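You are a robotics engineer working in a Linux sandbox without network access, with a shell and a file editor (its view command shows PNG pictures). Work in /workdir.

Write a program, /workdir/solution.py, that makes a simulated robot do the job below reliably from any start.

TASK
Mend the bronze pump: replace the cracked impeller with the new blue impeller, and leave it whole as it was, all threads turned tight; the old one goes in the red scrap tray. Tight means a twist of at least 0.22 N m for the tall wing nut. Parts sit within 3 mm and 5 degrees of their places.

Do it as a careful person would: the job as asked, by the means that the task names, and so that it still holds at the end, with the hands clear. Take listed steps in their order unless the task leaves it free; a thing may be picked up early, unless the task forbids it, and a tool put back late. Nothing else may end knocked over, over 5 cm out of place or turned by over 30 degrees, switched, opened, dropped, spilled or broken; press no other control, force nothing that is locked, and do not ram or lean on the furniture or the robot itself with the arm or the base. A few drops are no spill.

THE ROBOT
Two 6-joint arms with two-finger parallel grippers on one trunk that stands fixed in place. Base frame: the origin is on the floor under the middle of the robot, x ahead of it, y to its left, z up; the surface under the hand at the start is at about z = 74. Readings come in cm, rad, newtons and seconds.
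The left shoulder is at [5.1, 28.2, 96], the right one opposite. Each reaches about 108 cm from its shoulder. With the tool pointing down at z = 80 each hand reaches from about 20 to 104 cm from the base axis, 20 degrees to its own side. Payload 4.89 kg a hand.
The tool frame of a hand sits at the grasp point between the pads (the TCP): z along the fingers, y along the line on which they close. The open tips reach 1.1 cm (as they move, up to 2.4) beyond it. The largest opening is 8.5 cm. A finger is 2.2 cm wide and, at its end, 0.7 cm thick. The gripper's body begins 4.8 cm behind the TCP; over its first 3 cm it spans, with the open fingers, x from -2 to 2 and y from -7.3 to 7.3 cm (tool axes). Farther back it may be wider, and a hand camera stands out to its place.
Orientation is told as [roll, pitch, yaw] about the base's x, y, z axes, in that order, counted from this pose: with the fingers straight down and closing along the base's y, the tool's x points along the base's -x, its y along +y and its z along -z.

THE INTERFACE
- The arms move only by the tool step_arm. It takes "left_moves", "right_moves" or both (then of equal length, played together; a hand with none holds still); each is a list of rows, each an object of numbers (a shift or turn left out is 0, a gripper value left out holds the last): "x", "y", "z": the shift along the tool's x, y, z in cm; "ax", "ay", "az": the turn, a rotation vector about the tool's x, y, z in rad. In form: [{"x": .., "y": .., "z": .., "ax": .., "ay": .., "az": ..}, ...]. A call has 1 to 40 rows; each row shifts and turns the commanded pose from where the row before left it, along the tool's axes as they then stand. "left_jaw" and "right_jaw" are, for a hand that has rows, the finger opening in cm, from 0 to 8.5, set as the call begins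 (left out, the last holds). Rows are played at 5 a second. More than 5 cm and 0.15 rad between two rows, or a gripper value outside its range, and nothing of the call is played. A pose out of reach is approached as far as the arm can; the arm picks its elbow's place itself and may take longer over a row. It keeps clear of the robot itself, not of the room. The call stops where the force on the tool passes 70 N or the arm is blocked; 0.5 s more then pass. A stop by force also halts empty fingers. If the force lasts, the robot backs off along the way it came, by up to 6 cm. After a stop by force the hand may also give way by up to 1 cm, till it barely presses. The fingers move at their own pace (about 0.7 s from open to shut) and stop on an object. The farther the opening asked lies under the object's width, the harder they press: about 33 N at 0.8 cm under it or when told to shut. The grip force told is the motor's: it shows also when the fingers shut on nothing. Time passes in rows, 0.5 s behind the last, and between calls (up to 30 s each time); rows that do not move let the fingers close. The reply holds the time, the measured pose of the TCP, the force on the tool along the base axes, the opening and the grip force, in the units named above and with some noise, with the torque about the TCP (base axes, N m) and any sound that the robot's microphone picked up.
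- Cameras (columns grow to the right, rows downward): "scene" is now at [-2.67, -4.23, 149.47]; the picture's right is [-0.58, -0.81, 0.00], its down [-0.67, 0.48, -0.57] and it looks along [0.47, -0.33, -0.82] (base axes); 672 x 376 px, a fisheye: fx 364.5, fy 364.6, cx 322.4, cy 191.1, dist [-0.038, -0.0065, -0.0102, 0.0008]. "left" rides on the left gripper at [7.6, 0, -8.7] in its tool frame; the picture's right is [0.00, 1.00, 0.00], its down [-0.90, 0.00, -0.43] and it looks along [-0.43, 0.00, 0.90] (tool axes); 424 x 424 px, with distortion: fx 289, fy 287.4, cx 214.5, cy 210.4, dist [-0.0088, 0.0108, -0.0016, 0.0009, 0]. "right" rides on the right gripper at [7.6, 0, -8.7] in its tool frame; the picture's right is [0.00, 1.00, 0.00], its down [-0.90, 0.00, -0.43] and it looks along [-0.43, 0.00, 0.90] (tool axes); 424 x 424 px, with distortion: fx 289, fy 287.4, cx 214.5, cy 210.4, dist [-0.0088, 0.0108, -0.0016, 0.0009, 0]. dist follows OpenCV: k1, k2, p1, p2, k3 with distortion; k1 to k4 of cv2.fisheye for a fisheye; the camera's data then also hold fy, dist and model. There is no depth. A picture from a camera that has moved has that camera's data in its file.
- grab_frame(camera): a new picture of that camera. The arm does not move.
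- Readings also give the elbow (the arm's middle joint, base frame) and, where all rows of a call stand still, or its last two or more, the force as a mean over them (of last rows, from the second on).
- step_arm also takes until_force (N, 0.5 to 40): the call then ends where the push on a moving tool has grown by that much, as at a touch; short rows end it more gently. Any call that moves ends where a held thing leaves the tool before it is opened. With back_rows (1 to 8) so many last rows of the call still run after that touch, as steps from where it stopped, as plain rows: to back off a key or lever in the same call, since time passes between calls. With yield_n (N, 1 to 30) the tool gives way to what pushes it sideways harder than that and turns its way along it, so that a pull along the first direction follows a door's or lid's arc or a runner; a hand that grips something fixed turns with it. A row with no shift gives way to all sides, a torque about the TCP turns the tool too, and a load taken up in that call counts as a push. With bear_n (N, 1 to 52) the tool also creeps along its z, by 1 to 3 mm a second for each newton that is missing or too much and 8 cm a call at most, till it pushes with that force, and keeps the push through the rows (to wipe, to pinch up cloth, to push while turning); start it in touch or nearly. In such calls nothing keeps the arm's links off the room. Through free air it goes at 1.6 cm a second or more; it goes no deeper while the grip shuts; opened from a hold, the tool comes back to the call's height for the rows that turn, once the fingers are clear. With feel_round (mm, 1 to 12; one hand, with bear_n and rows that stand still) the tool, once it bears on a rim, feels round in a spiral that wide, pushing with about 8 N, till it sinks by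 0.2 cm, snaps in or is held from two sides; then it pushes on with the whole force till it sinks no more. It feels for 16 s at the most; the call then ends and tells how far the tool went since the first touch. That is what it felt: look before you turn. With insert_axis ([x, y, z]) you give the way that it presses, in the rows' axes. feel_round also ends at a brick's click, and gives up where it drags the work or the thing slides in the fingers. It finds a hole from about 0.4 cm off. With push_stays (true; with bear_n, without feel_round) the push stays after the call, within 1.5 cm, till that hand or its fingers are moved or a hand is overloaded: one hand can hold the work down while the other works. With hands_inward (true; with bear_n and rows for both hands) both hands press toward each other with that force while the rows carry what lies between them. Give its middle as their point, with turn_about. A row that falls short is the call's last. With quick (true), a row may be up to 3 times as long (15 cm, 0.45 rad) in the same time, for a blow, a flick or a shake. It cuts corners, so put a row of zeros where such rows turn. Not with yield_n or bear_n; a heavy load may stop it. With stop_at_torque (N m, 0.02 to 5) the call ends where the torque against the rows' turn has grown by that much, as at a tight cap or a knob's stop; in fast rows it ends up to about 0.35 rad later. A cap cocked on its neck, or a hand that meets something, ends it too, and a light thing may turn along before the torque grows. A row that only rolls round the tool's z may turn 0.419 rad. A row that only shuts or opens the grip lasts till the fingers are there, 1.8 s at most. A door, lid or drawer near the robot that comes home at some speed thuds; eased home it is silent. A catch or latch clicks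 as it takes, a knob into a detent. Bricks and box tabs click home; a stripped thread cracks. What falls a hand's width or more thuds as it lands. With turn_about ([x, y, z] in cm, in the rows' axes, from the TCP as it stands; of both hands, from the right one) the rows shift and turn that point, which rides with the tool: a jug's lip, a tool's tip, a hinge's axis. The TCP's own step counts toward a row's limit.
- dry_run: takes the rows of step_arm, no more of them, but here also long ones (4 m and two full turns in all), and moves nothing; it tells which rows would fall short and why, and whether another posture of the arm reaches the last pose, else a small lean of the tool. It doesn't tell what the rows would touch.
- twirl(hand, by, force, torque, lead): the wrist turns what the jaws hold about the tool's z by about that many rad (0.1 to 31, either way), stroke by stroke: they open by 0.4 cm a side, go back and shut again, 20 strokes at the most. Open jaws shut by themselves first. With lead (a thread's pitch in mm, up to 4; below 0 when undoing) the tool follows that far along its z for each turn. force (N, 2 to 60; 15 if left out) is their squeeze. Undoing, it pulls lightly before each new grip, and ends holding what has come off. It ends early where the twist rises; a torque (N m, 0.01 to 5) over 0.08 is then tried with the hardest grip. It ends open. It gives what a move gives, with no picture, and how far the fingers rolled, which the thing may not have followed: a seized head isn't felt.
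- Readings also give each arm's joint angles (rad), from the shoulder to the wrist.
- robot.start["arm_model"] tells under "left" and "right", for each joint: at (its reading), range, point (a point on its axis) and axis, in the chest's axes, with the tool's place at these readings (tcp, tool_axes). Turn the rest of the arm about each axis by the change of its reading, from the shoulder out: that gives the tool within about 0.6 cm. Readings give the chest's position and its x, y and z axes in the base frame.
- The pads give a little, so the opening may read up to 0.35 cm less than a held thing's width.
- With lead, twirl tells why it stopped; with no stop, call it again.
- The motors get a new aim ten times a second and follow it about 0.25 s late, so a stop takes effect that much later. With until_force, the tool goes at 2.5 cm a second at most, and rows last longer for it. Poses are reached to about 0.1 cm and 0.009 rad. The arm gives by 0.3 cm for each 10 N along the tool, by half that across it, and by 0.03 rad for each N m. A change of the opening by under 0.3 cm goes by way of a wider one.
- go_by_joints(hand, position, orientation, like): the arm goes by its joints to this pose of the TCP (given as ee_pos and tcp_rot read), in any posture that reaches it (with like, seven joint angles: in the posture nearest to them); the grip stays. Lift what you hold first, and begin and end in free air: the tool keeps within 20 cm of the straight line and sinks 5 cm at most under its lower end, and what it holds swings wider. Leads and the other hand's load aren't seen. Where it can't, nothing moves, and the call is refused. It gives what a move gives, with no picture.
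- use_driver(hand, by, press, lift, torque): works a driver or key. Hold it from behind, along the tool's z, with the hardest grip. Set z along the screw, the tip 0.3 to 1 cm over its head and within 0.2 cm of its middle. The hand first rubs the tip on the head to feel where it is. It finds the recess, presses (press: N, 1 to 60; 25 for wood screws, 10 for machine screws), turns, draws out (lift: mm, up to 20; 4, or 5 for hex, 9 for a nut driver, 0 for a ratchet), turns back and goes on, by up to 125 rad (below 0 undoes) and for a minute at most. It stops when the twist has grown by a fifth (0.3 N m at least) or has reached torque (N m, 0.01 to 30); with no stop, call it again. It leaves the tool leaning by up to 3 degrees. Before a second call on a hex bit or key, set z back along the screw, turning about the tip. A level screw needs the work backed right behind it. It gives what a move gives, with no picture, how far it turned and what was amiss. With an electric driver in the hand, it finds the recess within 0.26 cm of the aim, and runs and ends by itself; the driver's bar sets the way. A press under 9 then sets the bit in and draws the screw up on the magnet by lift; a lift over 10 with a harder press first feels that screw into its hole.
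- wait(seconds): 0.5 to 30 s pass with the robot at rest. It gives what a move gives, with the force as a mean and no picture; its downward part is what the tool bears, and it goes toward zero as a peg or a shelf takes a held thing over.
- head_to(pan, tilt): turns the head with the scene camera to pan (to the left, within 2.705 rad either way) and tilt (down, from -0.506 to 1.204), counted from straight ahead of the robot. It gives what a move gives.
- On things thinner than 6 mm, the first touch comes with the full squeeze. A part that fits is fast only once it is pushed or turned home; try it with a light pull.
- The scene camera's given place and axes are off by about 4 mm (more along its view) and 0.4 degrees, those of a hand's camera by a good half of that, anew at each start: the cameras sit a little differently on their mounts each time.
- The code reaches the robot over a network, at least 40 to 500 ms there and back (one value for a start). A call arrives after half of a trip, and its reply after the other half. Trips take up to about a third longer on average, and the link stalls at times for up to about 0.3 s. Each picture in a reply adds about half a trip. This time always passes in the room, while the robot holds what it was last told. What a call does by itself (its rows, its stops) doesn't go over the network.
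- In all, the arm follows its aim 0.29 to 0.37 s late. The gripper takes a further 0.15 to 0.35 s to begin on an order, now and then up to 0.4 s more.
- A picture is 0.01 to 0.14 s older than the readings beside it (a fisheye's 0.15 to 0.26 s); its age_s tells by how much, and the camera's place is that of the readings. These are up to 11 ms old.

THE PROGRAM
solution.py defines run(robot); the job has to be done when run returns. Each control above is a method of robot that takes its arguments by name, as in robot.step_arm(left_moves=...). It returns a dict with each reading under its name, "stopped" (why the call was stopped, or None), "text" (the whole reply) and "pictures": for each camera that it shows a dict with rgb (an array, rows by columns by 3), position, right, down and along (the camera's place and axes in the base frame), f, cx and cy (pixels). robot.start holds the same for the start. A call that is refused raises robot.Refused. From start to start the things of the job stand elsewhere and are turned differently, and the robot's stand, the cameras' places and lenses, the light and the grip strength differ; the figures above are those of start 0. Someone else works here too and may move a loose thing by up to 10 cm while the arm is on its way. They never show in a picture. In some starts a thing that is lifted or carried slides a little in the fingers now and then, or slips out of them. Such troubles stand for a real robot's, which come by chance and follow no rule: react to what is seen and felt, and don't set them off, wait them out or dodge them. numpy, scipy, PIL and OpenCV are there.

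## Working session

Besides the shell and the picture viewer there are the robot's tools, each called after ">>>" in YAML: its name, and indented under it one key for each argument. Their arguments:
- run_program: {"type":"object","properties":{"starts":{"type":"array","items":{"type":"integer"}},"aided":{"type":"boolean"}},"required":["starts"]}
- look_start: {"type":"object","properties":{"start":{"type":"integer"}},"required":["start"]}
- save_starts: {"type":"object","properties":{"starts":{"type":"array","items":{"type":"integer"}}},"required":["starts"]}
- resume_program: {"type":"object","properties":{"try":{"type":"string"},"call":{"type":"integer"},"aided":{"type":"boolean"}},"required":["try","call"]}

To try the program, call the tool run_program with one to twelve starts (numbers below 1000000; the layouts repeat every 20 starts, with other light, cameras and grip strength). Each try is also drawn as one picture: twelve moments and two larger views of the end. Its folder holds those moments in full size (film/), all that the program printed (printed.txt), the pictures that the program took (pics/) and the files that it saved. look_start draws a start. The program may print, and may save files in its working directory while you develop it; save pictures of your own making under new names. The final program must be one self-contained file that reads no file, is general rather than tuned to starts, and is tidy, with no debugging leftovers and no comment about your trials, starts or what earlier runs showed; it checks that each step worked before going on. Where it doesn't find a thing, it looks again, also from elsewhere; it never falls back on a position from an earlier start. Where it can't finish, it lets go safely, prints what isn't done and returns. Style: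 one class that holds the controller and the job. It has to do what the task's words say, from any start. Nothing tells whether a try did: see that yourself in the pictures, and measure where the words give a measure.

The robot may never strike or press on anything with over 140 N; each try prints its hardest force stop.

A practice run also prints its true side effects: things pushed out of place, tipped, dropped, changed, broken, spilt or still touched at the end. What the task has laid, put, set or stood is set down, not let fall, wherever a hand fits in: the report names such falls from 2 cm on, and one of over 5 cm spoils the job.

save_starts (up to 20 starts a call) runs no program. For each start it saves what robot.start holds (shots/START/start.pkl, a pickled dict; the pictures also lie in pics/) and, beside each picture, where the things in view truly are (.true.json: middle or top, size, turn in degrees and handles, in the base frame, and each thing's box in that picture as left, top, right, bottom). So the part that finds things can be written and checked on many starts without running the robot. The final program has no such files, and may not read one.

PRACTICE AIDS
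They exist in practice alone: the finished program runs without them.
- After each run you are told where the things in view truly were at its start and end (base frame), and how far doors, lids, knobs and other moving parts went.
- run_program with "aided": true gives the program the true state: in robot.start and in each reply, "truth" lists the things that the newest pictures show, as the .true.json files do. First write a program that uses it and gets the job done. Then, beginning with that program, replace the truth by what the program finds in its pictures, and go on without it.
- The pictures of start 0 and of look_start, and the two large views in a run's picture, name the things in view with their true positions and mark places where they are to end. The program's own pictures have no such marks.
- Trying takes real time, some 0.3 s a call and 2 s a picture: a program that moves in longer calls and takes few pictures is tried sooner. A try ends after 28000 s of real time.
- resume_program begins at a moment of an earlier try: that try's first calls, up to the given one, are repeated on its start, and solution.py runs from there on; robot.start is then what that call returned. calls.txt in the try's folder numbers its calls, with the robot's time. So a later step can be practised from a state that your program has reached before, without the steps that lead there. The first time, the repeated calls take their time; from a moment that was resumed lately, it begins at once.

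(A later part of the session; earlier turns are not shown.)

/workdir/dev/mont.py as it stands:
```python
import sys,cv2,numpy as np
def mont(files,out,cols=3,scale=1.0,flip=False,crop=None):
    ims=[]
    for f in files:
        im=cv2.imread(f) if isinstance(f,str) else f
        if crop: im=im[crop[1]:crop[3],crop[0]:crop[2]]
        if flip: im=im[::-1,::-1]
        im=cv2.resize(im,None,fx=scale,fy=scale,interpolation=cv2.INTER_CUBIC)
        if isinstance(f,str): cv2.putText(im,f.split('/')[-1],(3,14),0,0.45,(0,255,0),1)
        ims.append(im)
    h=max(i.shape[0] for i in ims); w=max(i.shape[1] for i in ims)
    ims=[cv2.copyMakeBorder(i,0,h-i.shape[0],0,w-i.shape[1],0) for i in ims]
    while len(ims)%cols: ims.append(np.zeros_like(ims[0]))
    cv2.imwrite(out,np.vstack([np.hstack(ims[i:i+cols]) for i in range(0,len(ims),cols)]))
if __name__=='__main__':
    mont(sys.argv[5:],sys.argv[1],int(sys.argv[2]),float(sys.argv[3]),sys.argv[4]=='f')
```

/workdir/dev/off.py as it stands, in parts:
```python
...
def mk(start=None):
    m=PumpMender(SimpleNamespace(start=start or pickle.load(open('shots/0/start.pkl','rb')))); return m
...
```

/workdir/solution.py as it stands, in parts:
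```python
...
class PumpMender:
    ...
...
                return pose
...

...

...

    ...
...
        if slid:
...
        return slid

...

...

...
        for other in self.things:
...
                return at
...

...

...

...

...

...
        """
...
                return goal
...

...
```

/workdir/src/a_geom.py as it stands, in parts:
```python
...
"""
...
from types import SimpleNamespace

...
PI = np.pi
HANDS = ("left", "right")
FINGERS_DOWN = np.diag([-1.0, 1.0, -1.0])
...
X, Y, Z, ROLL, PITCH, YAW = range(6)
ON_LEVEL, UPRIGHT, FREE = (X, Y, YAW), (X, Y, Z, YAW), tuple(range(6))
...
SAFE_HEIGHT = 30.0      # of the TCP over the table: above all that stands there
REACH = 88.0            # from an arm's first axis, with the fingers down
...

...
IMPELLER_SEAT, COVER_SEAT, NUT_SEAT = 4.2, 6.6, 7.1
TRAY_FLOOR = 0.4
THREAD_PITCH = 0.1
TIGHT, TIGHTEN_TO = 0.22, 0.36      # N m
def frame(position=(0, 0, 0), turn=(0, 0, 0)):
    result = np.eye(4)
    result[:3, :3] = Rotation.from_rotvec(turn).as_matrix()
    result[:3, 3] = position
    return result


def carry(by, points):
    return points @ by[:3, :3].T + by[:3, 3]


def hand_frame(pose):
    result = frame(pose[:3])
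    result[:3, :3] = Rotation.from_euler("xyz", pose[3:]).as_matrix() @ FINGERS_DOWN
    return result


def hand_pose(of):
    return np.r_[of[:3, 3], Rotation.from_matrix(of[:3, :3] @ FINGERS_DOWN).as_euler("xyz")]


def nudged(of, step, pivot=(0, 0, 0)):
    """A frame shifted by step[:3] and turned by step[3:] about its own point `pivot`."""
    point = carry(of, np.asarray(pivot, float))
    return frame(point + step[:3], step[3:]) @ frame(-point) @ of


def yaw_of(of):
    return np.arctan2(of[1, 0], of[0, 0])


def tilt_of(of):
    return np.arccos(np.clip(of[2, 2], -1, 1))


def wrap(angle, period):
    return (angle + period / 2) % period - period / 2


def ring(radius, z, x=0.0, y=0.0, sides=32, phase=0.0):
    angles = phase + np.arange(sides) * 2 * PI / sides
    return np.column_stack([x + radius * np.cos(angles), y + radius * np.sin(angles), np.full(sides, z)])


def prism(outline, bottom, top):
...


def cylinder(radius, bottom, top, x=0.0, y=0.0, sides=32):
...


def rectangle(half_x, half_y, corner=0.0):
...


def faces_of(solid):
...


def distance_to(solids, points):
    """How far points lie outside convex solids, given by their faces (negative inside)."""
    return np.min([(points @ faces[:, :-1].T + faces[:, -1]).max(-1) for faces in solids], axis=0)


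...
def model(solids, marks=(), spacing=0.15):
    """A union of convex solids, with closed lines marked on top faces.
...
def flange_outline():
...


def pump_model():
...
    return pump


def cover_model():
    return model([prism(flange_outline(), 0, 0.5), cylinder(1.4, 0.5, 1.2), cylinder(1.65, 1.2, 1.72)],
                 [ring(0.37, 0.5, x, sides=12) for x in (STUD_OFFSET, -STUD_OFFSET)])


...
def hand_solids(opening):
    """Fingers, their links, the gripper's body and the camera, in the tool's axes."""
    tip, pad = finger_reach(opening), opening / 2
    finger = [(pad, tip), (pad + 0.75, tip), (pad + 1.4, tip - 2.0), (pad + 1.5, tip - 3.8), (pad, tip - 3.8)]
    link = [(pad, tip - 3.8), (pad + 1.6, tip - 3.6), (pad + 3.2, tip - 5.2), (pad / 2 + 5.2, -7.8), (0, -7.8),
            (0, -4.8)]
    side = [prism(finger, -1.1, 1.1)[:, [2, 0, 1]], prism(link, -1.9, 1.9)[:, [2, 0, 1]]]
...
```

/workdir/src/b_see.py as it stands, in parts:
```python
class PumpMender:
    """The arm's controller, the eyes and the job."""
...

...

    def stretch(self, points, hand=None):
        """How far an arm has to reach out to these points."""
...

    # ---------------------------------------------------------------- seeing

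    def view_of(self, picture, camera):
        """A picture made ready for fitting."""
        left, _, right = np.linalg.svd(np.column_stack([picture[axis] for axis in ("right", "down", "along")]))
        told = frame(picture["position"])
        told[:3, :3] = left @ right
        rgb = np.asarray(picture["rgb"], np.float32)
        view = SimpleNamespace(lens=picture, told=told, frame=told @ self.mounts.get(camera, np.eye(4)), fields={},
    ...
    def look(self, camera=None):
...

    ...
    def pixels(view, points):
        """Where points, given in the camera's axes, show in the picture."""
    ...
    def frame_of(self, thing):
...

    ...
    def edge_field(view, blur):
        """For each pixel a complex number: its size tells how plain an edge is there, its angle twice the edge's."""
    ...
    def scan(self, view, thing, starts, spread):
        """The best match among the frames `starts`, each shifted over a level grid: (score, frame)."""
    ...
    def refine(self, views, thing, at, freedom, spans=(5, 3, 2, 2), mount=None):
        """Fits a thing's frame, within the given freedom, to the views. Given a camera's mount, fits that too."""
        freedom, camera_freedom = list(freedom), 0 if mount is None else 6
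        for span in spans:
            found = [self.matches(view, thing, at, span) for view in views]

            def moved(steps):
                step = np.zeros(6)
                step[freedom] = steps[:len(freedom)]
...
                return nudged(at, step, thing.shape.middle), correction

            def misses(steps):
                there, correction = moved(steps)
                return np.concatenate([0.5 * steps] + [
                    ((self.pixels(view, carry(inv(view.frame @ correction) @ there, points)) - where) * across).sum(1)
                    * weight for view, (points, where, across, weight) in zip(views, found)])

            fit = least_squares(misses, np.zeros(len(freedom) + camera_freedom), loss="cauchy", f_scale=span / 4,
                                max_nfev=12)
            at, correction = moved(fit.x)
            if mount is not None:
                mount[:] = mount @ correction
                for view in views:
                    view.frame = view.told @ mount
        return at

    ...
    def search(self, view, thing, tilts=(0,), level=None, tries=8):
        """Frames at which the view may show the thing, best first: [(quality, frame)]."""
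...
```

View /workdir/pics/m1.png

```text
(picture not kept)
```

```bash
cd /workdir && python3 - <<'EOF'
s=open('src/a_geom.py').read()
old=s[s.index('def pump_model():'):s.index('def cover_model():')]
new='''def pump_model():
    outline = flange_outline()
    below = [prism(rectangle(7.5, 5.5), 0, 0.8), cylinder(2.9, 0.8, 3.4, sides=16)]
    pipes = [cylinder(radius, side * start, side * end, sides=24)[:, [0, 2, 1]] + [0, 0, 5.0]
             for radius, start, end in ((1.2, 3.0, 5.37), (1.4, 5.37, 6.0)) for side in (1, -1)]
    studs = [cylinder(0.29, COVER_SEAT, 8.0, x, sides=12) for x in (STUD_OFFSET, -STUD_OFFSET)]
    pump = model(below + pipes + studs + [prism(outline, 3.4, COVER_SEAT)], [ring(2.86, COVER_SEAT, sides=64)], 0.25)
    rim = [(3.6 * np.cos(a), 3.6 * np.sin(a)) for a in np.radians([56, 73, 90])]
    walls = [[(2.86, 0), (5.6, 0), (5.2, 0.8), (2.55, 2.6), (2.55, 1.6)], [(2.55, 1.6), (2.55, 2.6), rim[0], (1.4, 2.65)],
             [(1.4, 2.65), *rim, (0, 2.9)]]
    hollow = [prism(wall, IMPELLER_SEAT, COVER_SEAT) * [a, b, 1] for wall in walls for a in (1, -1) for b in (1, -1)]
    hollow += [prism(outline, 3.4, IMPELLER_SEAT), cylinder(0.5, IMPELLER_SEAT, SHAFT_TOP, sides=8)]
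    pump.faces[-1:] = [faces_of(solid) for solid in hollow]
    return pump


'''
s=s.replace(old,new).replace("STUD_OFFSET, STUD_TOP = 4.6, 8.1","STUD_OFFSET, STUD_TOP, SHAFT_TOP = 4.6, 8.1, 7.25")
s=s.replace("(points @ faces[:, :3].T + faces[:, 3]).max(-1) for faces","(points @ faces[:, :-1].T + faces[:, -1]).max(-1) for faces")
s=s.replace('''    return side + [solid * [1, -1, 1] for solid in side] + [cylinder(4.6, -20, -7.8, sides=8),
                                                            prism(rectangle(2.4, 2.4) + [7.6, 0, 0], -12, -7.4)]''','''    body = [cylinder(4.6, -22, -7.8, sides=8), prism(rectangle(2.2, 2.4) + [7.6, 0, 0], -12, -7.4)]
    return side + [solid * [1, -1, 1] for solid in side] + body''')
open('src/a_geom.py','w').write(s)
s=open('src/b_see.py').read()
s=s.replace('''                step[freedom] = steps[:len(freedom)]
                correction = np.eye(4) if mount is None else frame(steps[-6:-3], steps[-3:])
''','''                step[freedom] = steps[:len(freedom)]
                step[3:] /= thing.shape.radius
                correction = np.eye(4) if mount is None else frame(steps[-6:-3], steps[-3:] / 30)
''')
s=s.replace('''loss="cauchy", f_scale=span / 4,
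                                x_scale="jac", max_nfev=12)''','''loss="cauchy", f_scale=span / 4,
                                max_nfev=12)''')
open('src/b_see.py','w').write(s)
EOF
cat > src/c_move.py <<'EOF'

    # ---------------------------------------------------------------- moving

    def read(self, name):
        return np.array(self.state[f"{self.hand}_{name}"], float)

    def pose(self):
        return np.r_[self.read("ee_pos"), self.read("tcp_rot")]

    def opening(self):
        return float(np.clip(self.read("grip_width"), 0, 8.5))

    def play(self, rows, jaw=None, **options):
        """Plays rows of [shift, turn] in the tool's axes. Gives the reason if they were stopped."""
        if jaw is not None:
            options[f"{self.hand}_jaw"] = float(jaw)
        moves = [dict(zip(("x", "y", "z", "ax", "ay", "az"), map(float, row))) for row in rows]
        for first in range(0, len(moves), 40):
            self.state = self.robot.step_arm(**{f"{self.hand}_moves": moves[first:first + 40]}, **options)
            stopped, part = self.state["stopped"], self.held
            if part and ("left the tool" in (stopped or "") or self.opening() < part.grip.width - 0.6):
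                part.frame, self.held = self.frame_of(part), None
                raise RuntimeError(f"the {part.name} slipped out of the fingers")
            if stopped:
                return stopped
        return None

    def rows_to(self, *goals, pace=2.8, eased=True):
        """Rows from the measured pose through the goals, `pace` cm long on average."""
        poses = [self.pose()]
        for goal in goals:
            start, change = poses[-1], goal - poses[-1]
            count = int(max(norm(change[:3]) / pace, np.abs(change[3:]).sum() / 0.09)) + 1
            shares = np.arange(1, count + 1) / count
            poses += [start + change * share for share in ((1 - np.cos(PI * shares)) / 2 if eased else shares)]
        steps = [inv(hand_frame(a)) @ hand_frame(b) for a, b in zip(poses, poses[1:])]
        return [np.r_[step[:3, 3], Rotation.from_matrix(step[:3, :3]).as_rotvec()] for step in steps]

    def move(self, *goals, jaw=None, pace=2.8):
        """Through free air."""
        stopped = self.play(self.rows_to(*goals, pace=pace) + [STILL], jaw)
        miss = np.abs(self.pose() - goals[-1])
        if stopped or miss[:3].max() > 0.8 or miss[3:].max() > 0.05:
            raise RuntimeError(f"the hand didn't get to {goals[-1].round(1)}: {stopped or 'it fell short'}")

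    def settle(self, goal):
        """Takes out what a move has left over."""
        for _ in range(2):
            miss = np.abs(self.pose() - goal)
            if miss[:3].max() > 0.03 or miss[3:].max() > 0.005:
                self.move(goal, pace=0.5)

    def feel_to(self, goal, force=3.0, pace=0.12):
        """Goes straight toward a pose till the push has grown by `force`. Tells whether it touched."""
        return self.play(self.rows_to(goal, pace=pace, eased=False) + [STILL], until_force=force) is not None

    def set_jaw(self, opening):
        self.play([STILL] * 4, opening)

    def gap(self, pose, opening, but=None):
        """How near the hand at this pose, with what it holds, comes to the table and the known things."""
        tool, solids = hand_frame(pose), hand_solids(opening)
        faces, points = [faces_of(solid) for solid in solids], np.vstack(solids)
        own = [(faces, points, tool)]
        if self.held:
            own.append((self.held.shape.faces, self.held.shape.edges[::15, :3], tool @ self.hold))
        least = min(carry(at, points)[:, 2].min() for _, points, at in own) - self.table
        for thing in self.things:
            there = self.frame_of(thing)
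            if there is None or thing is self.held or thing is but or norm(there[:2, 3] - pose[:2]) > 28:
                continue
            for faces, points, at in own:
                least = min(least, distance_to(thing.shape.faces, carry(inv(there) @ at, points)).min(),
                            distance_to(faces, carry(inv(at) @ there, thing.shape.edges[::7, :3])).min())
        return least

    def travel(self, goal, jaw=None):
        """Up, across and down to a pose, no higher than it takes to clear the things on the way."""
        start, opening = self.pose(), max(self.opening(), jaw or 0)
        if self.stretch(goal) > REACH + 2:
            raise RuntimeError(f"{goal[:3].round(1)} is out of the {self.hand} arm's reach")
        height = max(start[Z], goal[Z])
        margin = min(1.0, self.gap(goal, opening) - 0.1) if goal[Z] >= start[Z] - 0.5 else 1.0
        steps = 2 + int(norm(goal[:2] - start[:2]) / 1.5 + np.abs(goal - start)[3:].sum() / 0.25)
        for pose in np.linspace(start, goal, steps):
            while height < self.table + SAFE_HEIGHT and self.gap(pose + UP * (height - pose[Z]), opening) < margin:
                height += 0.5
        corners = [end + UP * (height - end[Z]) for end in (start, goal) if height - end[Z] > 0.3]
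        self.move(*corners, goal, jaw=jaw)

    def viewpoint(self, point, distance, yaw=0.0, pitch=0.0):
        """The hand's pose, within reach, that has a point in the middle of its picture."""
        pose = np.array([0, 0, 0, 0, pitch, yaw])
        pose[:3] = point - carry(hand_frame(pose), CAMERA_PLACE + distance * CAMERA_ALONG)
        base = self.base(self.hand)
        pose[:2] = base + (pose[:2] - base) * min(1, (REACH - 0.3 * max(0, pose[Z] - 90)) / self.stretch(pose))
        return pose

    def withdraw(self):
        """Takes the hand up and aside, clear of the work."""
        high = np.r_[self.pose()[:2], max(self.pose()[Z], self.table + SAFE_HEIGHT), 0, 0, 0]
        base = self.base(self.hand)
        high[:2] = base + (high[:2] - base) * min(1, (REACH - 5) / self.stretch(high))
        self.move(high, np.r_[base + [42, np.sign(base[1]) * -4], high[2:]])

    def use(self, hand):
        """Lets this hand work; the other one keeps out of its way."""
        if hand != self.hand:
            self.hand = HANDS[hand == "left"]
            self.withdraw()
            self.hand = hand

    def hand_for(self, *points):
        """The hand to reach all these points with: the one at work if it can, else the one that has it easier."""
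        need = {hand: max(self.stretch(point, hand) for point in points) for hand in HANDS}
        return self.hand if self.hand and need[self.hand] < REACH else min(HANDS, key=need.get)
EOF
cat > src/d_find.py <<'EOF'

    # ---------------------------------------------------------------- finding

    def believe(self, thing, at):
        if thing is self.held:
            self.hold = inv(hand_frame(self.pose())) @ at
        elif thing.fitted:
            thing.seat = inv(self.pump.frame) @ at
        else:
            thing.frame = at

    def track(self, view, thing, spread=1.5, freedom=ON_LEVEL):
        """Measures a thing anew near where it is believed to be. Tells whether it is there."""
        at = self.frame_of(thing)
        if spread:
            turns = np.arange(-thing.period / 2, thing.period / 2, PI / 24) if thing.grip else (-0.1, 0, 0.1)
            _, at = self.scan(view, thing, [nudged(at, [0, 0, 0, 0, 0, turn], thing.shape.middle) for turn in turns],
                              spread)
        at = self.refine([view], thing, at, freedom)
        there = self.quality(view, thing, at) > SURE
        if there:
            self.believe(thing, at)
        return there

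    def middle_of(self, thing):
        return carry(self.frame_of(thing), thing.shape.middle)

    def spot(self, thing):
        """A first, rough place for a thing, from the scene camera; the head looks round if need be."""
        best = (0.0, None)
        for pan, tilt in ((None, None), (0.0, 0.9), (0.6, 0.9), (-0.6, 0.9)):
            if pan is not None:
                self.state = self.robot.head_to(pan=pan, tilt=tilt)
                self.state = self.robot.wait(seconds=0.5)
            if pan is not None or self.overview is None:
                self.overview = self.look("scene")
            best = max([best] + self.search(self.overview, thing), key=lambda entry: entry[0])
            if best[0] > (0.3 if thing.grip else 0.58):
                break
        thing.frame = best[1]
        return thing.frame is not None

    def outlooks(self, near):
        """Hand poses to look for a lost thing from: close by first, then from above all round."""
        height = np.r_[near[:2], self.table + 2]
        for yaw in (0.0, 1.3, -1.3):
            yield self.viewpoint(height, 30, yaw)
        for shift in ((0, 0), (-18, 0), (0, 20), (0, -20), (-18, 20), (-18, -20), (14, 12), (14, -12)):
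            yield self.viewpoint(height + [*shift, 0], 41)

    def inspect(self, thing):
        """Brings the camera over where a thing is believed to be and measures it. Tells whether it is there."""
        for _ in range(3):
            believed = self.middle_of(thing)
            self.travel(self.viewpoint(believed, 18 if thing.grip else 26), jaw=thing.grip.open if thing.grip else 8.5)
            view = self.look()
            if thing.fitted and not self.track(view, self.pump):
                return False
            if not self.track(view, thing):
                return False
            if norm(self.middle_of(thing) - believed) < 1:
                break
        return True

    def locate(self, thing):
        """Finds a thing: where it was, or else by looking round for it."""
        if thing.fitted:
            if not self.inspect(thing):
                self.locate(self.pump)
                if not self.inspect(thing):
                    raise RuntimeError(f"the {thing.name} can't be made out on the pump")
            return
        if thing.frame is None and not self.spot(thing):
            raise RuntimeError(f"the {thing.name} is nowhere to be seen")
        last = thing.frame
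        if self.inspect(thing):
            return
        for outlook in self.outlooks(last[:3, 3]):
            thing.frame = None
            self.travel(outlook, jaw=8.5)
            for quality, at in self.search(self.look(), thing, (0,) + thing.lying)[:2]:
                thing.frame = at
                if quality > 0.8 * SURE and self.inspect(thing):
                    return
        thing.frame = last
        raise RuntimeError(f"the {thing.name} is not found")

    def calibrate(self):
        """Measures where the hand's camera truly sits, and the table's height, from several views of the pump."""
        self.mounts.pop(self.hand, None)
        self.move(self.pose() + UP * max(0.1, self.table + SAFE_HEIGHT - self.pose()[Z]))
        self.travel(self.viewpoint(self.middle_of(self.pump), 40), jaw=8.5)
        found = self.search(self.look(), self.pump)
        if not found or found[0][0] < 0.45:
            self.pump.frame = self.overview = None
            raise RuntimeError("the pump is not where it seemed to be")
        at, mount, views = found[0][1], np.eye(4), []
        self.pump.frame = at
        for distance, yaw, pitch in ((27, 0, 0), (22, 1.3, -0.2), (21, 0, -0.5), (22, -1.3, -0.2), (20, 0, 0.1)):
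            self.travel(self.viewpoint(carry(at, np.array([0, 0, 5.0])), distance, yaw, pitch))
            views.append(self.look())
            views[-1].frame = views[-1].told @ mount
            at = self.refine(views, self.pump, at, ON_LEVEL, (9, 5, 3), mount)
        self.pump.frame = self.refine(views, self.pump, at, UPRIGHT, (3, 2, 2), mount)
        if min(self.quality(view, self.pump, self.pump.frame) for view in views) < 0.45:
            raise RuntimeError("the views of the pump don't agree")
        self.mounts[self.hand], self.table = mount, self.pump.frame[2, 3]
        for thing in self.things:
            if thing.frame is not None and len(self.mounts) == 1:
                thing.frame[2, 3] = self.table
EOF
cat > src/e_handle.py <<'EOF'

    # ---------------------------------------------------------------- handling

    def grip_pose(self, part, yaw=0.0):
        """The hand's pose for taking an upright part, with room round the fingers and as near to `yaw` as may be."""
        at = self.frame_of(part)
        across = yaw_of(at) + PI / 2
        yaws = yaw + np.arange(-6, 7) * PI / 12 if part.grip.round else across + np.arange(-2, 3) * PI
        poses = [np.r_[carry(at, np.array([0, 0, part.grip.height])), 0, 0, option]
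                 for option in sorted(yaws, key=lambda option: abs(option - yaw)) if abs(option) < 2.0]
        for pose in poses:
            if part.fitted or self.gap(pose, part.grip.open, but=part) > 0.3:
                return pose
        return max(poses, key=lambda pose: self.gap(pose, part.grip.open, but=part))

    def grasp(self, part, yaw=0.0):
        """Brings the fingers round a located part, makes sure that it is still there, and shuts them."""
        goal = self.grip_pose(part, yaw)
        self.travel(goal + 3 * UP, jaw=part.grip.open)
        self.settle(goal + 3 * UP)
        if self.feel_to(goal, force=4, pace=0.4):
            raise RuntimeError(f"the fingers met something on their way to the {part.name}")
        if not self.track(self.look(), part, spread=0):
            raise RuntimeError(f"the {part.name} is no longer between the fingers")
        self.settle(self.grip_pose(part, goal[YAW]))
        self.set_jaw(part.grip.shut)
        if abs(self.opening() - part.grip.width) > 0.35:
            raise RuntimeError(f"the fingers missed the {part.name}")

    def take(self, part):
        """Notes that a grasped part now goes with the hand."""
        self.hold = inv(hand_frame(self.pose())) @ self.frame_of(part)
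        self.hold[Y, 3] = 0
        self.held, part.fitted = part, False

    def release(self, fitted=False):
        part, at = self.held, self.frame_of(self.held)
        self.held, part.fitted = None, fitted
        self.believe(part, frame(at[:3, 3], (0, 0, yaw_of(at))))
        self.set_jaw(part.grip.open)
        self.move(self.pose() + 4 * UP)

    def check_hold(self, view):
        """Looks whether the held part has slid in the fingers, and notes how it sits now."""
        part, believed = self.held, self.frame_of(self.held)
        at = self.refine([view], part, believed, FREE, (6, 4, 2, 2))
        change = inv(believed) @ at
        slid = norm(carry(change, part.shape.corners) - part.shape.corners, axis=1).max() > 0.15
        if slid:
            self.believe(part, at)
        return slid

    def carrying_pose(self, at, yaw=0.0):
        """The hand's pose that puts the held part at a frame, or at one that is alike, with the yaw nearest to `yaw`."""
        turns = np.arange(0, 2 * PI - 0.01, self.held.period)
        poses = [hand_pose(at @ frame(turn=(0, 0, turn)) @ inv(self.hold)) for turn in turns]
        return min(poses, key=lambda pose: abs(pose[YAW] - yaw))

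    def level_frame(self, x, y, z):
        """An upright frame for the held part, turned so that the hand's yaw is zero."""
        return frame((x, y, z), (0, 0, yaw_of(hand_frame(np.zeros(6)) @ self.hold)))

    def free_spot(self):
        """The nearest bare patch of table for the held part, on the robot's side of the pump."""
        part, line = self.held, np.arange(-26.0, 26.1)
        spots = np.stack(np.meshgrid(line[line < 3], line), -1).reshape(-1, 2) + self.pump.frame[:2, 3]
        spots = spots[self.stretch(spots) < REACH - 6]
        for other in self.things:
            if other is not part and not other.fitted and other.frame is not None:
                outline = faces_of(carry(other.frame, other.shape.corners)[:, :2])
                spots = spots[distance_to([outline], spots) > part.shape.radius + 3]
        busy = (np.abs(self.edge_field(self.overview, 1))[1:-1, 1:-1] > 0.5) | np.any(
            list(self.overview.colours.values()), axis=0)
        patch = np.vstack([ring(share * (part.shape.radius + 1), self.table) for share in (0.3, 0.65, 1)])
        for spot in spots[np.argsort(norm(spots - self.pose()[:2], axis=1))]:
            where = self.pixels(self.overview, carry(inv(self.overview.frame), patch + [*spot, 0]))
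            column, row = np.clip(where.astype(int), 0, self.overview.size - 1).T
            at = self.level_frame(*spot, self.table)
            if busy[row, column].mean() < 0.03 and self.gap(self.carrying_pose(at) + 1.2 * UP, 6.0) > 1.0:
                return at
        raise RuntimeError(f"there is no free place for the {part.name}")

    def lower_onto(self, at):
        """Lowers the held part, from just above a frame, till it stands there."""
        goal = self.carrying_pose(at, self.pose()[YAW])
        if self.pose()[Z] > goal[Z] + 0.9 and self.feel_to(goal + 0.7 * UP, force=4, pace=0.45):
            raise RuntimeError(f"the {self.held.name} met something on its way down")
        if not self.feel_to(goal - 0.6 * UP) or self.pose()[Z] > goal[Z] + 0.6:
            raise RuntimeError(f"the {self.held.name} didn't come to stand where it should")

    def park(self):
        """Sets the held part down on a free patch of the table."""
        at = self.free_spot()
        self.travel(self.carrying_pose(at) + 1.5 * UP)
        if self.check_hold(self.look()):
            self.move(self.carrying_pose(at) + 1.5 * UP)
        self.lower_onto(at)
        self.release()

    def pick(self, part, yaw=0.0):
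        """Finds a part and takes it."""
        self.locate(part)
        if tilt_of(self.frame_of(part)) > 0.3:
            raise RuntimeError(f"the {part.name} has fallen over")
        if part is self.new:
            yaw = wrap(yaw_of(part.frame) - yaw_of(self.pump.frame @ part.seat), part.period)
        self.grasp(part, yaw)
        self.take(part)

    def offer(self, entry):
        """Holds the held part true over its seat, with its foot just above the height `entry` of the pump.

        Gives the hand's pose for the part seated.
        """
        part = self.held
        lift = (entry + 0.8 - part.seat[Z, 3]) * UP
        self.travel(self.carrying_pose(self.pump.frame @ part.seat) + lift)
        for _ in range(4):
            view = self.look()
            slid = self.check_hold(view)
            if not self.track(view, self.pump, spread=0):
                raise RuntimeError("the pump is no longer under the hand")
            goal = self.carrying_pose(self.pump.frame @ part.seat, self.pose()[YAW])
            far = norm((goal + lift - self.pose())[:3]) > 0.4
            self.settle(goal + lift)
            if not slid and not far:
                return goal
        raise RuntimeError(f"the {part.name} doesn't keep still in the fingers")
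EOF
cat > src/f_job.py <<'EOF'

    # ---------------------------------------------------------------- threads

    def stroke(self, to, jaw, rise=0.0, first=STILL, last=(), pace=0.39, **options):
        """Sets the jaw, then rolls the hand to the yaw `to` while it rises by so much."""
        turn = to - self.pose()[YAW]
        count = int(abs(turn) / pace) + 1
        rows = [first] + [STILL] * 3 + [np.array([0, 0, -rise, 0, 0, -turn]) / count] * count
        return self.play(rows + list(last), jaw, **options)

    def over_stud(self, nut, yaw, height=None):
        height = nut.grip.height if height is None else height
        return np.r_[carry(self.pump.frame, nut.seat[:3, 3] + [0, 0, height]), 0, 0, yaw]

    def spin(self, nut, to, **options):
        """One stroke on a nut's wing tips, along its thread."""
        start = self.pose()[YAW]
        centring = self.rows_to(self.over_stud(nut, start))[0]
        stopped = self.stroke(to, nut.grip.shut, THREAD_PITCH * (to - start) / (2 * PI), centring, **options)
        turned = self.pose()[YAW] - start
        nut.seat = nudged(nut.seat, [0, 0, THREAD_PITCH * turned / (2 * PI), 0, 0, turned])
        if not stopped and abs(self.opening() - nut.grip.width) > 0.4:
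            raise RuntimeError(f"the fingers lost the wings of the {nut.name}")
        return stopped

    def on_thread(self):
        """Tries the nut in the fingers with a light pull."""
        for _ in range(2):
            self.play([-0.18 * UP] + [STILL] * 3)
            if self.read("mean force")[Z] < -2.5:
                return True
        return False

    def wrench(self, nut, turn, torque):
        """Takes a located nut by the flats of its wings and turns it till the twist reaches `torque`, or by `turn`.

        Gives the twist that was felt.
        """
        yaw = -np.sign(turn) * 0.5 + wrap(yaw_of(self.frame_of(nut)) + np.sign(turn) * 0.5, PI)
        goal = self.over_stud(nut, yaw, 4.2)
        self.travel(goal + 2.2 * UP, jaw=2.2)
        self.settle(goal + 2.2 * UP)
        if self.feel_to(goal, force=4, pace=0.4):
            raise RuntimeError(f"the fingers met something on their way to the {nut.name}")
        self.settle(goal)
        self.set_jaw(0)
        before = self.read("moment")[Z]
        stopped = self.stroke(yaw + turn, 0, pace=0.05, stop_at_torque=torque)
        twist = abs(self.read("moment")[Z] - before)
        nut.seat = nudged(nut.seat, [0, 0, 0, 0, 0, self.pose()[YAW] - yaw])
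        self.set_jaw(2.2)
        self.move(self.pose() + 3 * UP)
        return stopped, twist

    def unscrew(self, nut):
        self.locate(nut)
        self.grasp(nut, yaw=-0.4)
        for _ in range(20):
            if self.spin(nut, SWING):
                raise RuntimeError(f"the {nut.name} doesn't turn")
            if not self.on_thread():
                self.take(nut)
                self.hold[:3, 3] = 0, 0, nut.grip.height
                if self.feel_to(self.over_stud(nut, SWING, nut.grip.height + STUD_TOP + 0.6 - nut.seat[Z, 3]), 5, 0.3):
                    self.held, nut.fitted = None, True
                else:
                    return
            self.stroke(-SWING, nut.grip.open)
        raise RuntimeError(f"the {nut.name} doesn't come off")

    def start_thread(self, nut):
        """Sets a nut on its stud and turns it till the thread holds it."""
        self.pick(nut)
        nut.seat = frame((*nut.seat[:2, 3], NUT_SEAT))
        seated = self.offer(STUD_TOP)
        if not self.feel_to(seated):
            raise RuntimeError(f"the {nut.name} missed its stud")
        for _ in range(3):
            self.stroke(SWING, None, bear_n=4)
            self.stroke(-SWING, None, pace=0.25, bear_n=4)
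            at = self.frame_of(nut)
            if self.on_thread():
                self.held, nut.fitted = None, True
                seat = inv(self.pump.frame) @ at
                nut.seat = frame((*nut.seat[:2, 3], seat[Z, 3]), (0, 0, yaw_of(seat)))
                return
        raise RuntimeError(f"the {nut.name} doesn't take the thread")

    # ---------------------------------------------------------------- the job

    def survey(self):
        for thing in (self.pump, self.tray, self.new):
            if thing.frame is None and not self.spot(thing):
                raise RuntimeError(f"the {thing.name} is nowhere to be seen")
        self.use(self.hand_for(*(thing.frame[:3, 3] for thing in (self.pump, self.tray, self.new))))
        self.calibrate()

    def take_off(self, part):
        if part.fitted and part is not self.cover:
            self.unscrew(part)
        else:
            self.pick(part)
            if self.feel_to(self.pose() + 2.2 * UP, force=15, pace=0.45):
                raise RuntimeError(f"the {part.name} is stuck")
        self.park()

    def scrap(self):
        self.locate(self.tray)
        self.pick(self.old)
        self.new.seat = frame((0, 0, IMPELLER_SEAT), (0, 0, yaw_of(self.old.seat)))
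        if self.feel_to(self.pose() + 3.6 * UP, force=25, pace=0.45):
            raise RuntimeError("the old impeller is stuck")
        self.travel(self.carrying_pose(self.level_frame(*self.tray.frame[:2, 3], self.table + 4.2)))
        view = self.look()
        self.check_hold(view)
        if not self.track(view, self.tray):
            raise RuntimeError("the scrap tray is no longer under the hand")
        at = self.level_frame(*self.tray.frame[:2, 3], self.table + TRAY_FLOOR)
        self.move(self.carrying_pose(at) + 3.8 * UP)
        self.lower_onto(at)
        self.release()

    def seat(self, part, entry):
        self.pick(part)
        part.seat = frame((0, 0, IMPELLER_SEAT if part is self.new else COVER_SEAT), (0, 0, yaw_of(part.seat)))
        seated = self.offer(entry)
        self.feel_to(seated - 0.4 * UP, force=5, pace=0.2)
        for _ in range(4):
            if self.pose()[Z] < seated[Z] + 0.12:
                return self.release(fitted=True)
            wiggle = np.array([0, 0, 0, 0, 0, 0.05])
            self.play([wiggle, -wiggle, -wiggle, wiggle] * 3, bear_n=12)
        raise RuntimeError(f"the {part.name} doesn't go home")

    def screw_on(self, nut):
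        if nut.fitted:
            self.locate(nut)
            self.grasp(nut, yaw=0.4)
        else:
            self.start_thread(nut)
            self.stroke(SWING, nut.grip.open)
        for _ in range(20):
            stopped = self.spin(nut, -SWING, stop_at_torque=0.1)
            if stopped:
                self.set_jaw(nut.grip.open)
                return self.move(self.pose() + 4 * UP)
            self.stroke(SWING, nut.grip.open)
        raise RuntimeError(f"the {nut.name} doesn't run down")

    def tighten(self, nut):
        for _ in range(4):
            self.locate(nut)
            stopped, twist = self.wrench(nut, -1.2, TIGHTEN_TO)
            if stopped:
                return
        raise RuntimeError(f"the {nut.name} doesn't get tight")

    def recover(self):
        """Gets the hand free and empty after a setback."""
        if self.held:
            self.feel_to(self.pose() + 3 * UP, force=25, pace=0.45)
            self.park()
        elif self.hand:
            self.set_jaw(min(8.5, self.opening() + 1.3))
            self.move(self.pose() + 5 * UP)

    def run(self):
        steps = [("find the pump, the tray and the new impeller", self.survey)]
        steps += [(f"take off the {part.name}", partial(self.take_off, part)) for part in self.nuts + [self.cover]]
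        steps += [("put the old impeller in the scrap tray", self.scrap),
                  ("fit the new impeller", partial(self.seat, self.new, SHAFT_TOP)),
                  ("put the cover back", partial(self.seat, self.cover, STUD_TOP))]
        steps += [(f"screw on the {nut.name}", partial(self.screw_on, nut)) for nut in self.nuts]
        steps += [(f"tighten the {nut.name}", partial(self.tighten, nut)) for nut in self.nuts]
        for index, (name, step) in enumerate(steps):
            if not self.attempt(name, step):
                print("Not done:", "; ".join(name for name, _ in steps[index:]))
                break
        else:
            print("The pump is mended.")
        self.withdraw()

    def attempt(self, name, step, tries=3):
        for again in range(tries):
            try:
                if again:
                    self.recover()
                step()
                return True
            except (RuntimeError, self.robot.Refused) as setback:
                print(f"While trying to {name}: {setback}")
        return False
EOF
cat > src/z_run.py <<'EOF'


def run(robot):
    PumpMender(robot).run()
EOF
python3 - <<'EOF'
s=open('src/a_geom.py').read()
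s=s.replace("from types import SimpleNamespace","from functools import partial\nfrom types import SimpleNamespace")
s=s.replace("UP = np.array([0, 0, 1.0, 0, 0, 0])\n","UP, STILL = np.array([0, 0, 1.0, 0, 0, 0]), np.zeros(6)\n")
s=s.replace("\nSTUD_OFFSET, STUD_TOP","SWING = PI / 2          # a stroke on a nut rolls the hand from this yaw to its opposite\nCAMERA_PLACE, CAMERA_ALONG = np.array([7.6, 0, -8.7]), np.array([-0.435, 0, 0.9])\nSURE = 0.33             # the least quality of a fit that is trusted\n\nSTUD_OFFSET, STUD_TOP",1)
open('src/a_geom.py','w').write(s)
s=open('src/b_see.py').read()
old=s[s.index("    def stretch("):s.index("    # ---------------------------------------------------------------- seeing")]
new='''    def base(self, hand):
        """Where an arm's first axis stands."""
        return np.add(self.robot.start["arm_model"][hand]["point"][0][:2], self.robot.start["chest position"][:2])

    def stretch(self, points, hand=None):
        """How far an arm has to reach out to these points."""
        return norm(points[..., :2] - self.base(hand or self.hand), axis=-1)

'''
s=s.replace(old,new)
open('src/b_see.py','w').write(s)
EOF
cat > dev/dbg.py <<'EOF'


import time, traceback, pickle, sys
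NAMES={'pump':'bronze pump body','scrap tray':'red scrap tray','cover':'brass cover','new impeller':'blue impeller','old impeller':'cracked impeller','first wing nut':'tall wing nut','second wing nut':'tall wing nut'}
class Dbg(PumpMender):
    def __init__(s,robot):
        s.f=open('log.txt','w'); s.truth=[]; s.n=0; s.pic=0; s.depth=0; s.snap={}
        outer=s
        class R:
            start=robot.start; Refused=robot.Refused
            def __getattr__(self,k):
                def f(**a):
                    r=getattr(robot,k)(**a); outer.n+=1
                    if k=='grab_frame': outer.truth=r.get('truth',[]); outer.pic=outer.n
                    return r
                return f
        super().__init__(R())
    def log(s,*a):
        s.f.write(f"{s.n:4d} {s.state['t']:6.1f} "+' '*s.depth+' '.join(str(np.round(x,3).tolist()) if isinstance(x,(np.ndarray,float,np.floating)) else str(x) for x in a)+'\n'); s.f.flush()
    def play(s,rows,jaw=None,**o):
        try: return super().play(rows,jaw,**o)
        finally:
            snd=[l for l in s.state['text'].split('\n') if 'sound' in l.lower() or 'heard' in l.lower()]
            s.log('play',len(rows),jaw,o or '',s.pose(),'F',s.read('force'),'Mz',s.read('moment')[2],'w',s.opening(),'g',s.read('grasp_force'),s.state['stopped'] or '',*snd)
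    def err(s,thing,at):
        c=[t for t in s.truth if (t['name']==NAMES[thing.name] or (thing is s.old and 'impeller' in t['name'] and 'blue' not in t['name'])) and 'centre' in t]
        if not c or at is None: return ''
        mid=carry(at,np.array([0,0,{'pump':4.05,'scrap tray':1.6,'cover':.9}.get(thing.name,1.8 if 'imp' in thing.name else 1.45)]))
        t=min(c,key=lambda t:norm(mid-t['centre']))
        return f"err {np.round(mid-t['centre'],2).tolist()} yaw {np.degrees(wrap(yaw_of(at)-np.radians(t['yaw']),thing.period)):.1f} tilt {np.degrees(tilt_of(at)):.1f}/{t['tilt']} true {t['centre']} {t['yaw']}"
    def quality(s,view,thing,at,enough=0.35):
        q=super().quality(view,thing,at,enough); s.log('  q',thing.name,round(float(q),2),at[:3,3],'pic',s.pic,s.err(thing,at)); return q
    def check_hold(s,view):
        b=s.frame_of(s.held); at=s.refine([view],s.held,b,FREE,(6,4,2,2)); s.quality(view,s.held,b); s.quality(view,s.held,at)
        d=inv(view.tool)@at@inv(b)@view.tool; T=inv(view.tool)
        s.log('  hold shift',(T@at)[:3,3]-(T@b)[:3,3],'deg',np.degrees(Rotation.from_matrix(d[:3,:3]).as_rotvec()))
        return super().check_hold(view)
    def calibrate(s):
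        super().calibrate(); m=s.mounts[s.hand]; s.log('mount',s.hand,m[:3,3],np.degrees(Rotation.from_matrix(m[:3,:3]).as_rotvec()),'table',s.table)
    def dump(s):
        s.snap[s.n]=pickle.loads(pickle.dumps(dict(table=s.table,hand=s.hand,mounts=s.mounts,things=[(t.frame,t.seat,t.fitted) for t in s.things])))
        pickle.dump(s.snap,open('snap.pkl','wb'))
    def attempt(s,name,step,*a,**k):
        s.log('=====',name); s.dump()
        def st():
            try: return step()
            except RuntimeError as e: s.log('!!!!!',e); s.dump(); raise
        return super().attempt(name,st,*a,**k)
for _n in ('locate','inspect','grasp','park','offer','unscrew','start_thread','wrench','recover','on_thread','release','spot'):
    def _w(n):
        def f(s,*a,**k):
            s.log('>',n,*[getattr(x,'name','') for x in a]); s.depth+=1
            try: r=getattr(PumpMender,n)(s,*a,**k)
            finally: s.depth-=1
            if r is not None and n!='offer': s.log('<',n,r)
            return r
        return f
    setattr(Dbg,_n,_w(_n))
def run(robot):
    d=Dbg(robot)
    try: d.run()
    except Exception: d.log(traceback.format_exc()); print(traceback.format_exc()[-600:])
    print('t',d.state['t'],'calls',d.n,'cpu',round(time.process_time()))
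EOF
cat > mk.sh <<'EOF'
#!/bin/sh
cd /workdir
if [ "$1" = final ]; then cat src/[a-z]_*.py > solution.py; else cat src/[a-y]_*.py dev/dbg.py $@ > solution.py; fi
python3 -c "import solution" && wc -l solution.py
EOF
chmod +x mk.sh && ./mk.sh && python3 dev/t3.py && python3 - <<'EOF'
exec(open('dev/off.py').read())
m=mk(); m.hand='left'; m.pump.frame=frame((61.7,4,74),(0,0,-PI/2)); m.new.frame=frame((57,-11,74))
t=time.time(); print([round(m.gap(np.array([61.7,4,z,0,0,0]),4.8),2) for z in (84,85,86,88,90)],time.time()-t)
print(m.viewpoint(np.array([61.7,4,79]),18), m.viewpoint(np.array([61.7,4,79]),22,1.3,-0.2), m.viewpoint(np.array([61.7,4,78]),40))
EOF
```

```text
1093 solution.py
0.8694407953583592
0.767283002634026
0.8437974323840509 0.6187788948245071
4.468493461608887 [(np.float64(0.59), array([58.12, 20.02, 74.  ]), np.float64(0.0)), (np.float64(0.47), array([51.98, 19.97, 74.  ]), np.float64(0.0)), (np.float64(0.05), array([56.95, 10.92, 74.94]), np.float64(1.8)), (0.0, array([71.41, 12.77, 74.  ]), np.float64(0.0)), (0.0, array([70.85, 27.7 , 74.  ]), np.float64(0.0)), (0.0, array([71.96, 17.19, 74.  ]), np.float64(0.0)), (0.0, array([71.96, 23.28, 74.  ]), np.float64(0.0)), (0.0, array([71.96, 35.45, 74.  ]), np.float64(0.0))]
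[np.float64(-0.5), np.float64(-0.5), np.float64(-0.04), np.float64(1.95), np.float64(3.92)] 0.04413557052612305
[61.47  4.   86.5   0.    0.    0.  ] [ 6.05936353e+01  1.47611839e-02  8.94873604e+01  0.00000000e+00
 -2.00000000e-01  1.30000000e+00] [ 51.9   4.  105.3   0.    0.    0. ]
```

```bash
cd /workdir && ./mk.sh
```

```text
1093 solution.py
```

>>> run_program:
  starts: [0,1,4]
  aided: true

```text
start 0: the program ran to its end; ended at 662 s after 262 calls; force stops 0; side effects: none; picture: runs/013_start0/film.png
truly, at the start (base frame, cm): blue impeller middle [57.2, -11.4, 75.8], turned 144.0 degrees; brass cover middle [61.7, 4.0, 81.5], turned -90.0 degrees; tall wing nut middle [61.7, 8.6, 82.5], turned -90.0 degrees; tall wing nut middle [61.7, -0.6, 82.5], turned -90.0 degrees; red scrap tray top [62.7, -23.5, 74.4], turned -90.0 degrees; blue towel middle [62.7, -42.8, 75.5], its own corners [[64.5, -36.0, 74.2], [67.7, -43.8, 74.1], [61.1, -51.6, 74.1], [50.4, -45.2, 74.1]], 27% lying open; leaflet middle [83.6, 9.0, 87.3], turned -92.0 degrees; bronze pump body middle [61.7, 4.0, 78.0], turned -90.0 degrees; red scrap tray middle [62.7, -23.5, 75.6], turned -90.0 degrees; red wiper middle [69.0, -65.8, 75.5], its own corners [[63.2, -56.5, 74.1], [63.8, -65.7, 74.1], [75.8, -70.0, 74.1], [70.8, -59.1, 74.3]], 27% lying open
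truly, at the end (base frame, cm): brass cover middle [61.5, 6.2, 81.5], turned -89.0 degrees; tall wing nut middle [61.5, 10.8, 83.1], turned -91.0 degrees; tall wing nut middle [50.4, -0.8, 75.4], turned -91.0 degrees; cracked impeller middle [62.5, -23.4, 76.2], turned -85.0 degrees; red scrap tray top [62.7, -23.5, 74.4], turned -90.0 degrees; blue towel middle [62.7, -42.8, 75.5], its own corners [[64.5, -36.0, 74.2], [67.7, -43.8, 74.1], [61.1, -51.6, 74.1], [50.4, -45.2, 74.1]], 27% lying open; red scrap tray middle [62.7, -23.5, 75.6], turned -90.0 degrees; bronze pump body middle [61.5, 6.2, 78.0], turned -89.0 degrees; red wiper middle [69.0, -65.8, 75.5], its own corners [[63.2, -56.5, 74.1], [63.8, -65.7, 74.1], [75.8, -70.0, 74.1], [70.8, -59.1, 74.3]], 27% lying open
While trying to screw on the first wing nut: the first wing nut slipped out of the fingers
While trying to screw on the first wing nut: the hand didn't get to [61.7  8.7 86.8  0.   0.  -0. ]: it fell short
While trying to screw on the first wing nut: the first wing nut slipped out of the fingers
Not done: screw on the first wing nut; screw on the second wing nut; tighten the first wing nut; tighten the second wing nut
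t 661.7 calls 262 cpu 25

start 1: the program ran to its end; ended at 946 s after 446 calls; force stops 0; side effects: none; picture: runs/013_start1/film.png
truly, at the start (base frame, cm): blue impeller middle [50.9, -7.5, 75.8], turned -139.0 degrees; brass cover middle [61.7, 14.0, 81.5], turned -90.0 degrees; tall wing nut middle [61.7, 18.6, 82.5], turned -90.0 degrees; tall wing nut middle [61.7, 9.4, 82.5], turned -90.0 degrees; red scrap tray top [62.7, -13.5, 74.4], turned -90.0 degrees; red scrap tray middle [62.7, -13.5, 75.6], turned -90.0 degrees; blue towel middle [62.7, -32.8, 75.5], its own corners [[64.5, -26.0, 74.2], [67.7, -33.8, 74.1], [61.1, -41.6, 74.1], [50.4, -35.2, 74.1]], 27% lying open; bronze pump body middle [61.7, 14.0, 78.0], turned -90.0 degrees; leaflet middle [91.7, 2.6, 87.3], turned -91.0 degrees
truly, at the end (base frame, cm): brass cover middle [61.5, 14.0, 81.5], turned -89.0 degrees; tall wing nut middle [61.4, 18.6, 82.7], turned 79.0 degrees; tall wing nut middle [61.6, 9.4, 83.0], turned 151.0 degrees; cracked impeller middle [62.6, -13.6, 76.2], turned -90.0 degrees; red scrap tray top [62.7, -13.5, 74.4], turned -90.0 degrees; blue towel middle [62.7, -32.8, 75.5], its own corners [[64.5, -26.0, 74.2], [67.7, -33.8, 74.1], [61.1, -41.6, 74.1], [50.4, -35.2, 74.1]], 27% lying open; bronze pump body middle [61.5, 14.0, 78.0], turned -89.0 degrees; red wiper middle [69.0, -55.8, 75.5], its own corners [[63.2, -46.5, 74.1], [63.8, -55.7, 74.1], [75.8, -60.0, 74.1], [70.8, -49.1, 74.3]], 27% lying open; red scrap tray middle [62.7, -13.5, 75.6], turned -90.0 degrees
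While trying to screw on the first wing nut: the first wing nut slipped out of the fingers
While trying to tighten the first wing nut: the first wing nut doesn't get tight
While trying to tighten the first wing nut: the first wing nut doesn't get tight
While trying to tighten the first wing nut: the first wing nut doesn't get tight
Not done: tighten the first wing nut; tighten the second wing nut
t 946.4 calls 446 cpu 25

start 4: the program ran to its end; ended at 390 s after 170 calls; force stops 0; side effects: none; picture: runs/013_start4/film.png
truly, at the start (base frame, cm): blue impeller middle [46.7, -1.8, 75.8], turned 120.0 degrees; brass cover middle [66.7, 9.0, 81.5], turned -90.0 degrees; tall wing nut middle [66.7, 13.6, 82.5], turned -90.0 degrees; tall wing nut middle [66.7, 4.4, 82.5], turned -90.0 degrees; red scrap tray top [67.7, -18.5, 74.4], turned -90.0 degrees; red scrap tray middle [67.7, -18.5, 75.6], turned -90.0 degrees; blue towel middle [67.7, -37.8, 75.5], its own corners [[69.5, -31.0, 74.2], [72.7, -38.8, 74.1], [66.1, -46.6, 74.1], [55.4, -40.2, 74.1]], 27% lying open; bronze pump body middle [66.7, 9.0, 78.0], turned -90.0 degrees
truly, at the end (base frame, cm): blue impeller middle [46.7, -1.8, 75.8], turned 120.0 degrees; brass cover middle [57.9, 12.0, 75.4], turned -121.0 degrees; tall wing nut middle [53.8, 14.8, 75.4], turned -93.0 degrees; tall wing nut middle [66.5, -3.9, 75.4], turned -89.0 degrees; cracked impeller middle [66.7, 9.0, 80.0], turned -90.0 degrees; red scrap tray top [67.7, -18.5, 74.4], turned -90.0 degrees; blue towel middle [67.7, -37.8, 75.5], its own corners [[69.5, -31.0, 74.2], [72.7, -38.8, 74.1], [66.1, -46.6, 74.1], [55.4, -40.2, 74.1]], 27% lying open; red scrap tray middle [67.7, -18.5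, 75.6], turned -90.0 degrees
While trying to take off the cover: the cover slipped out of the fingers
While trying to take off the cover: the cover has fallen over
While trying to take off the cover: the cover has fallen over
Not done: take off the cover; put the old impeller in the scrap tray; fit the new impeller; put the cover back; screw on the first wing nut; screw on the second wing nut; tighten the first wing nut; tighten the second wing nut
t 390.2 calls 170 cpu 15
```

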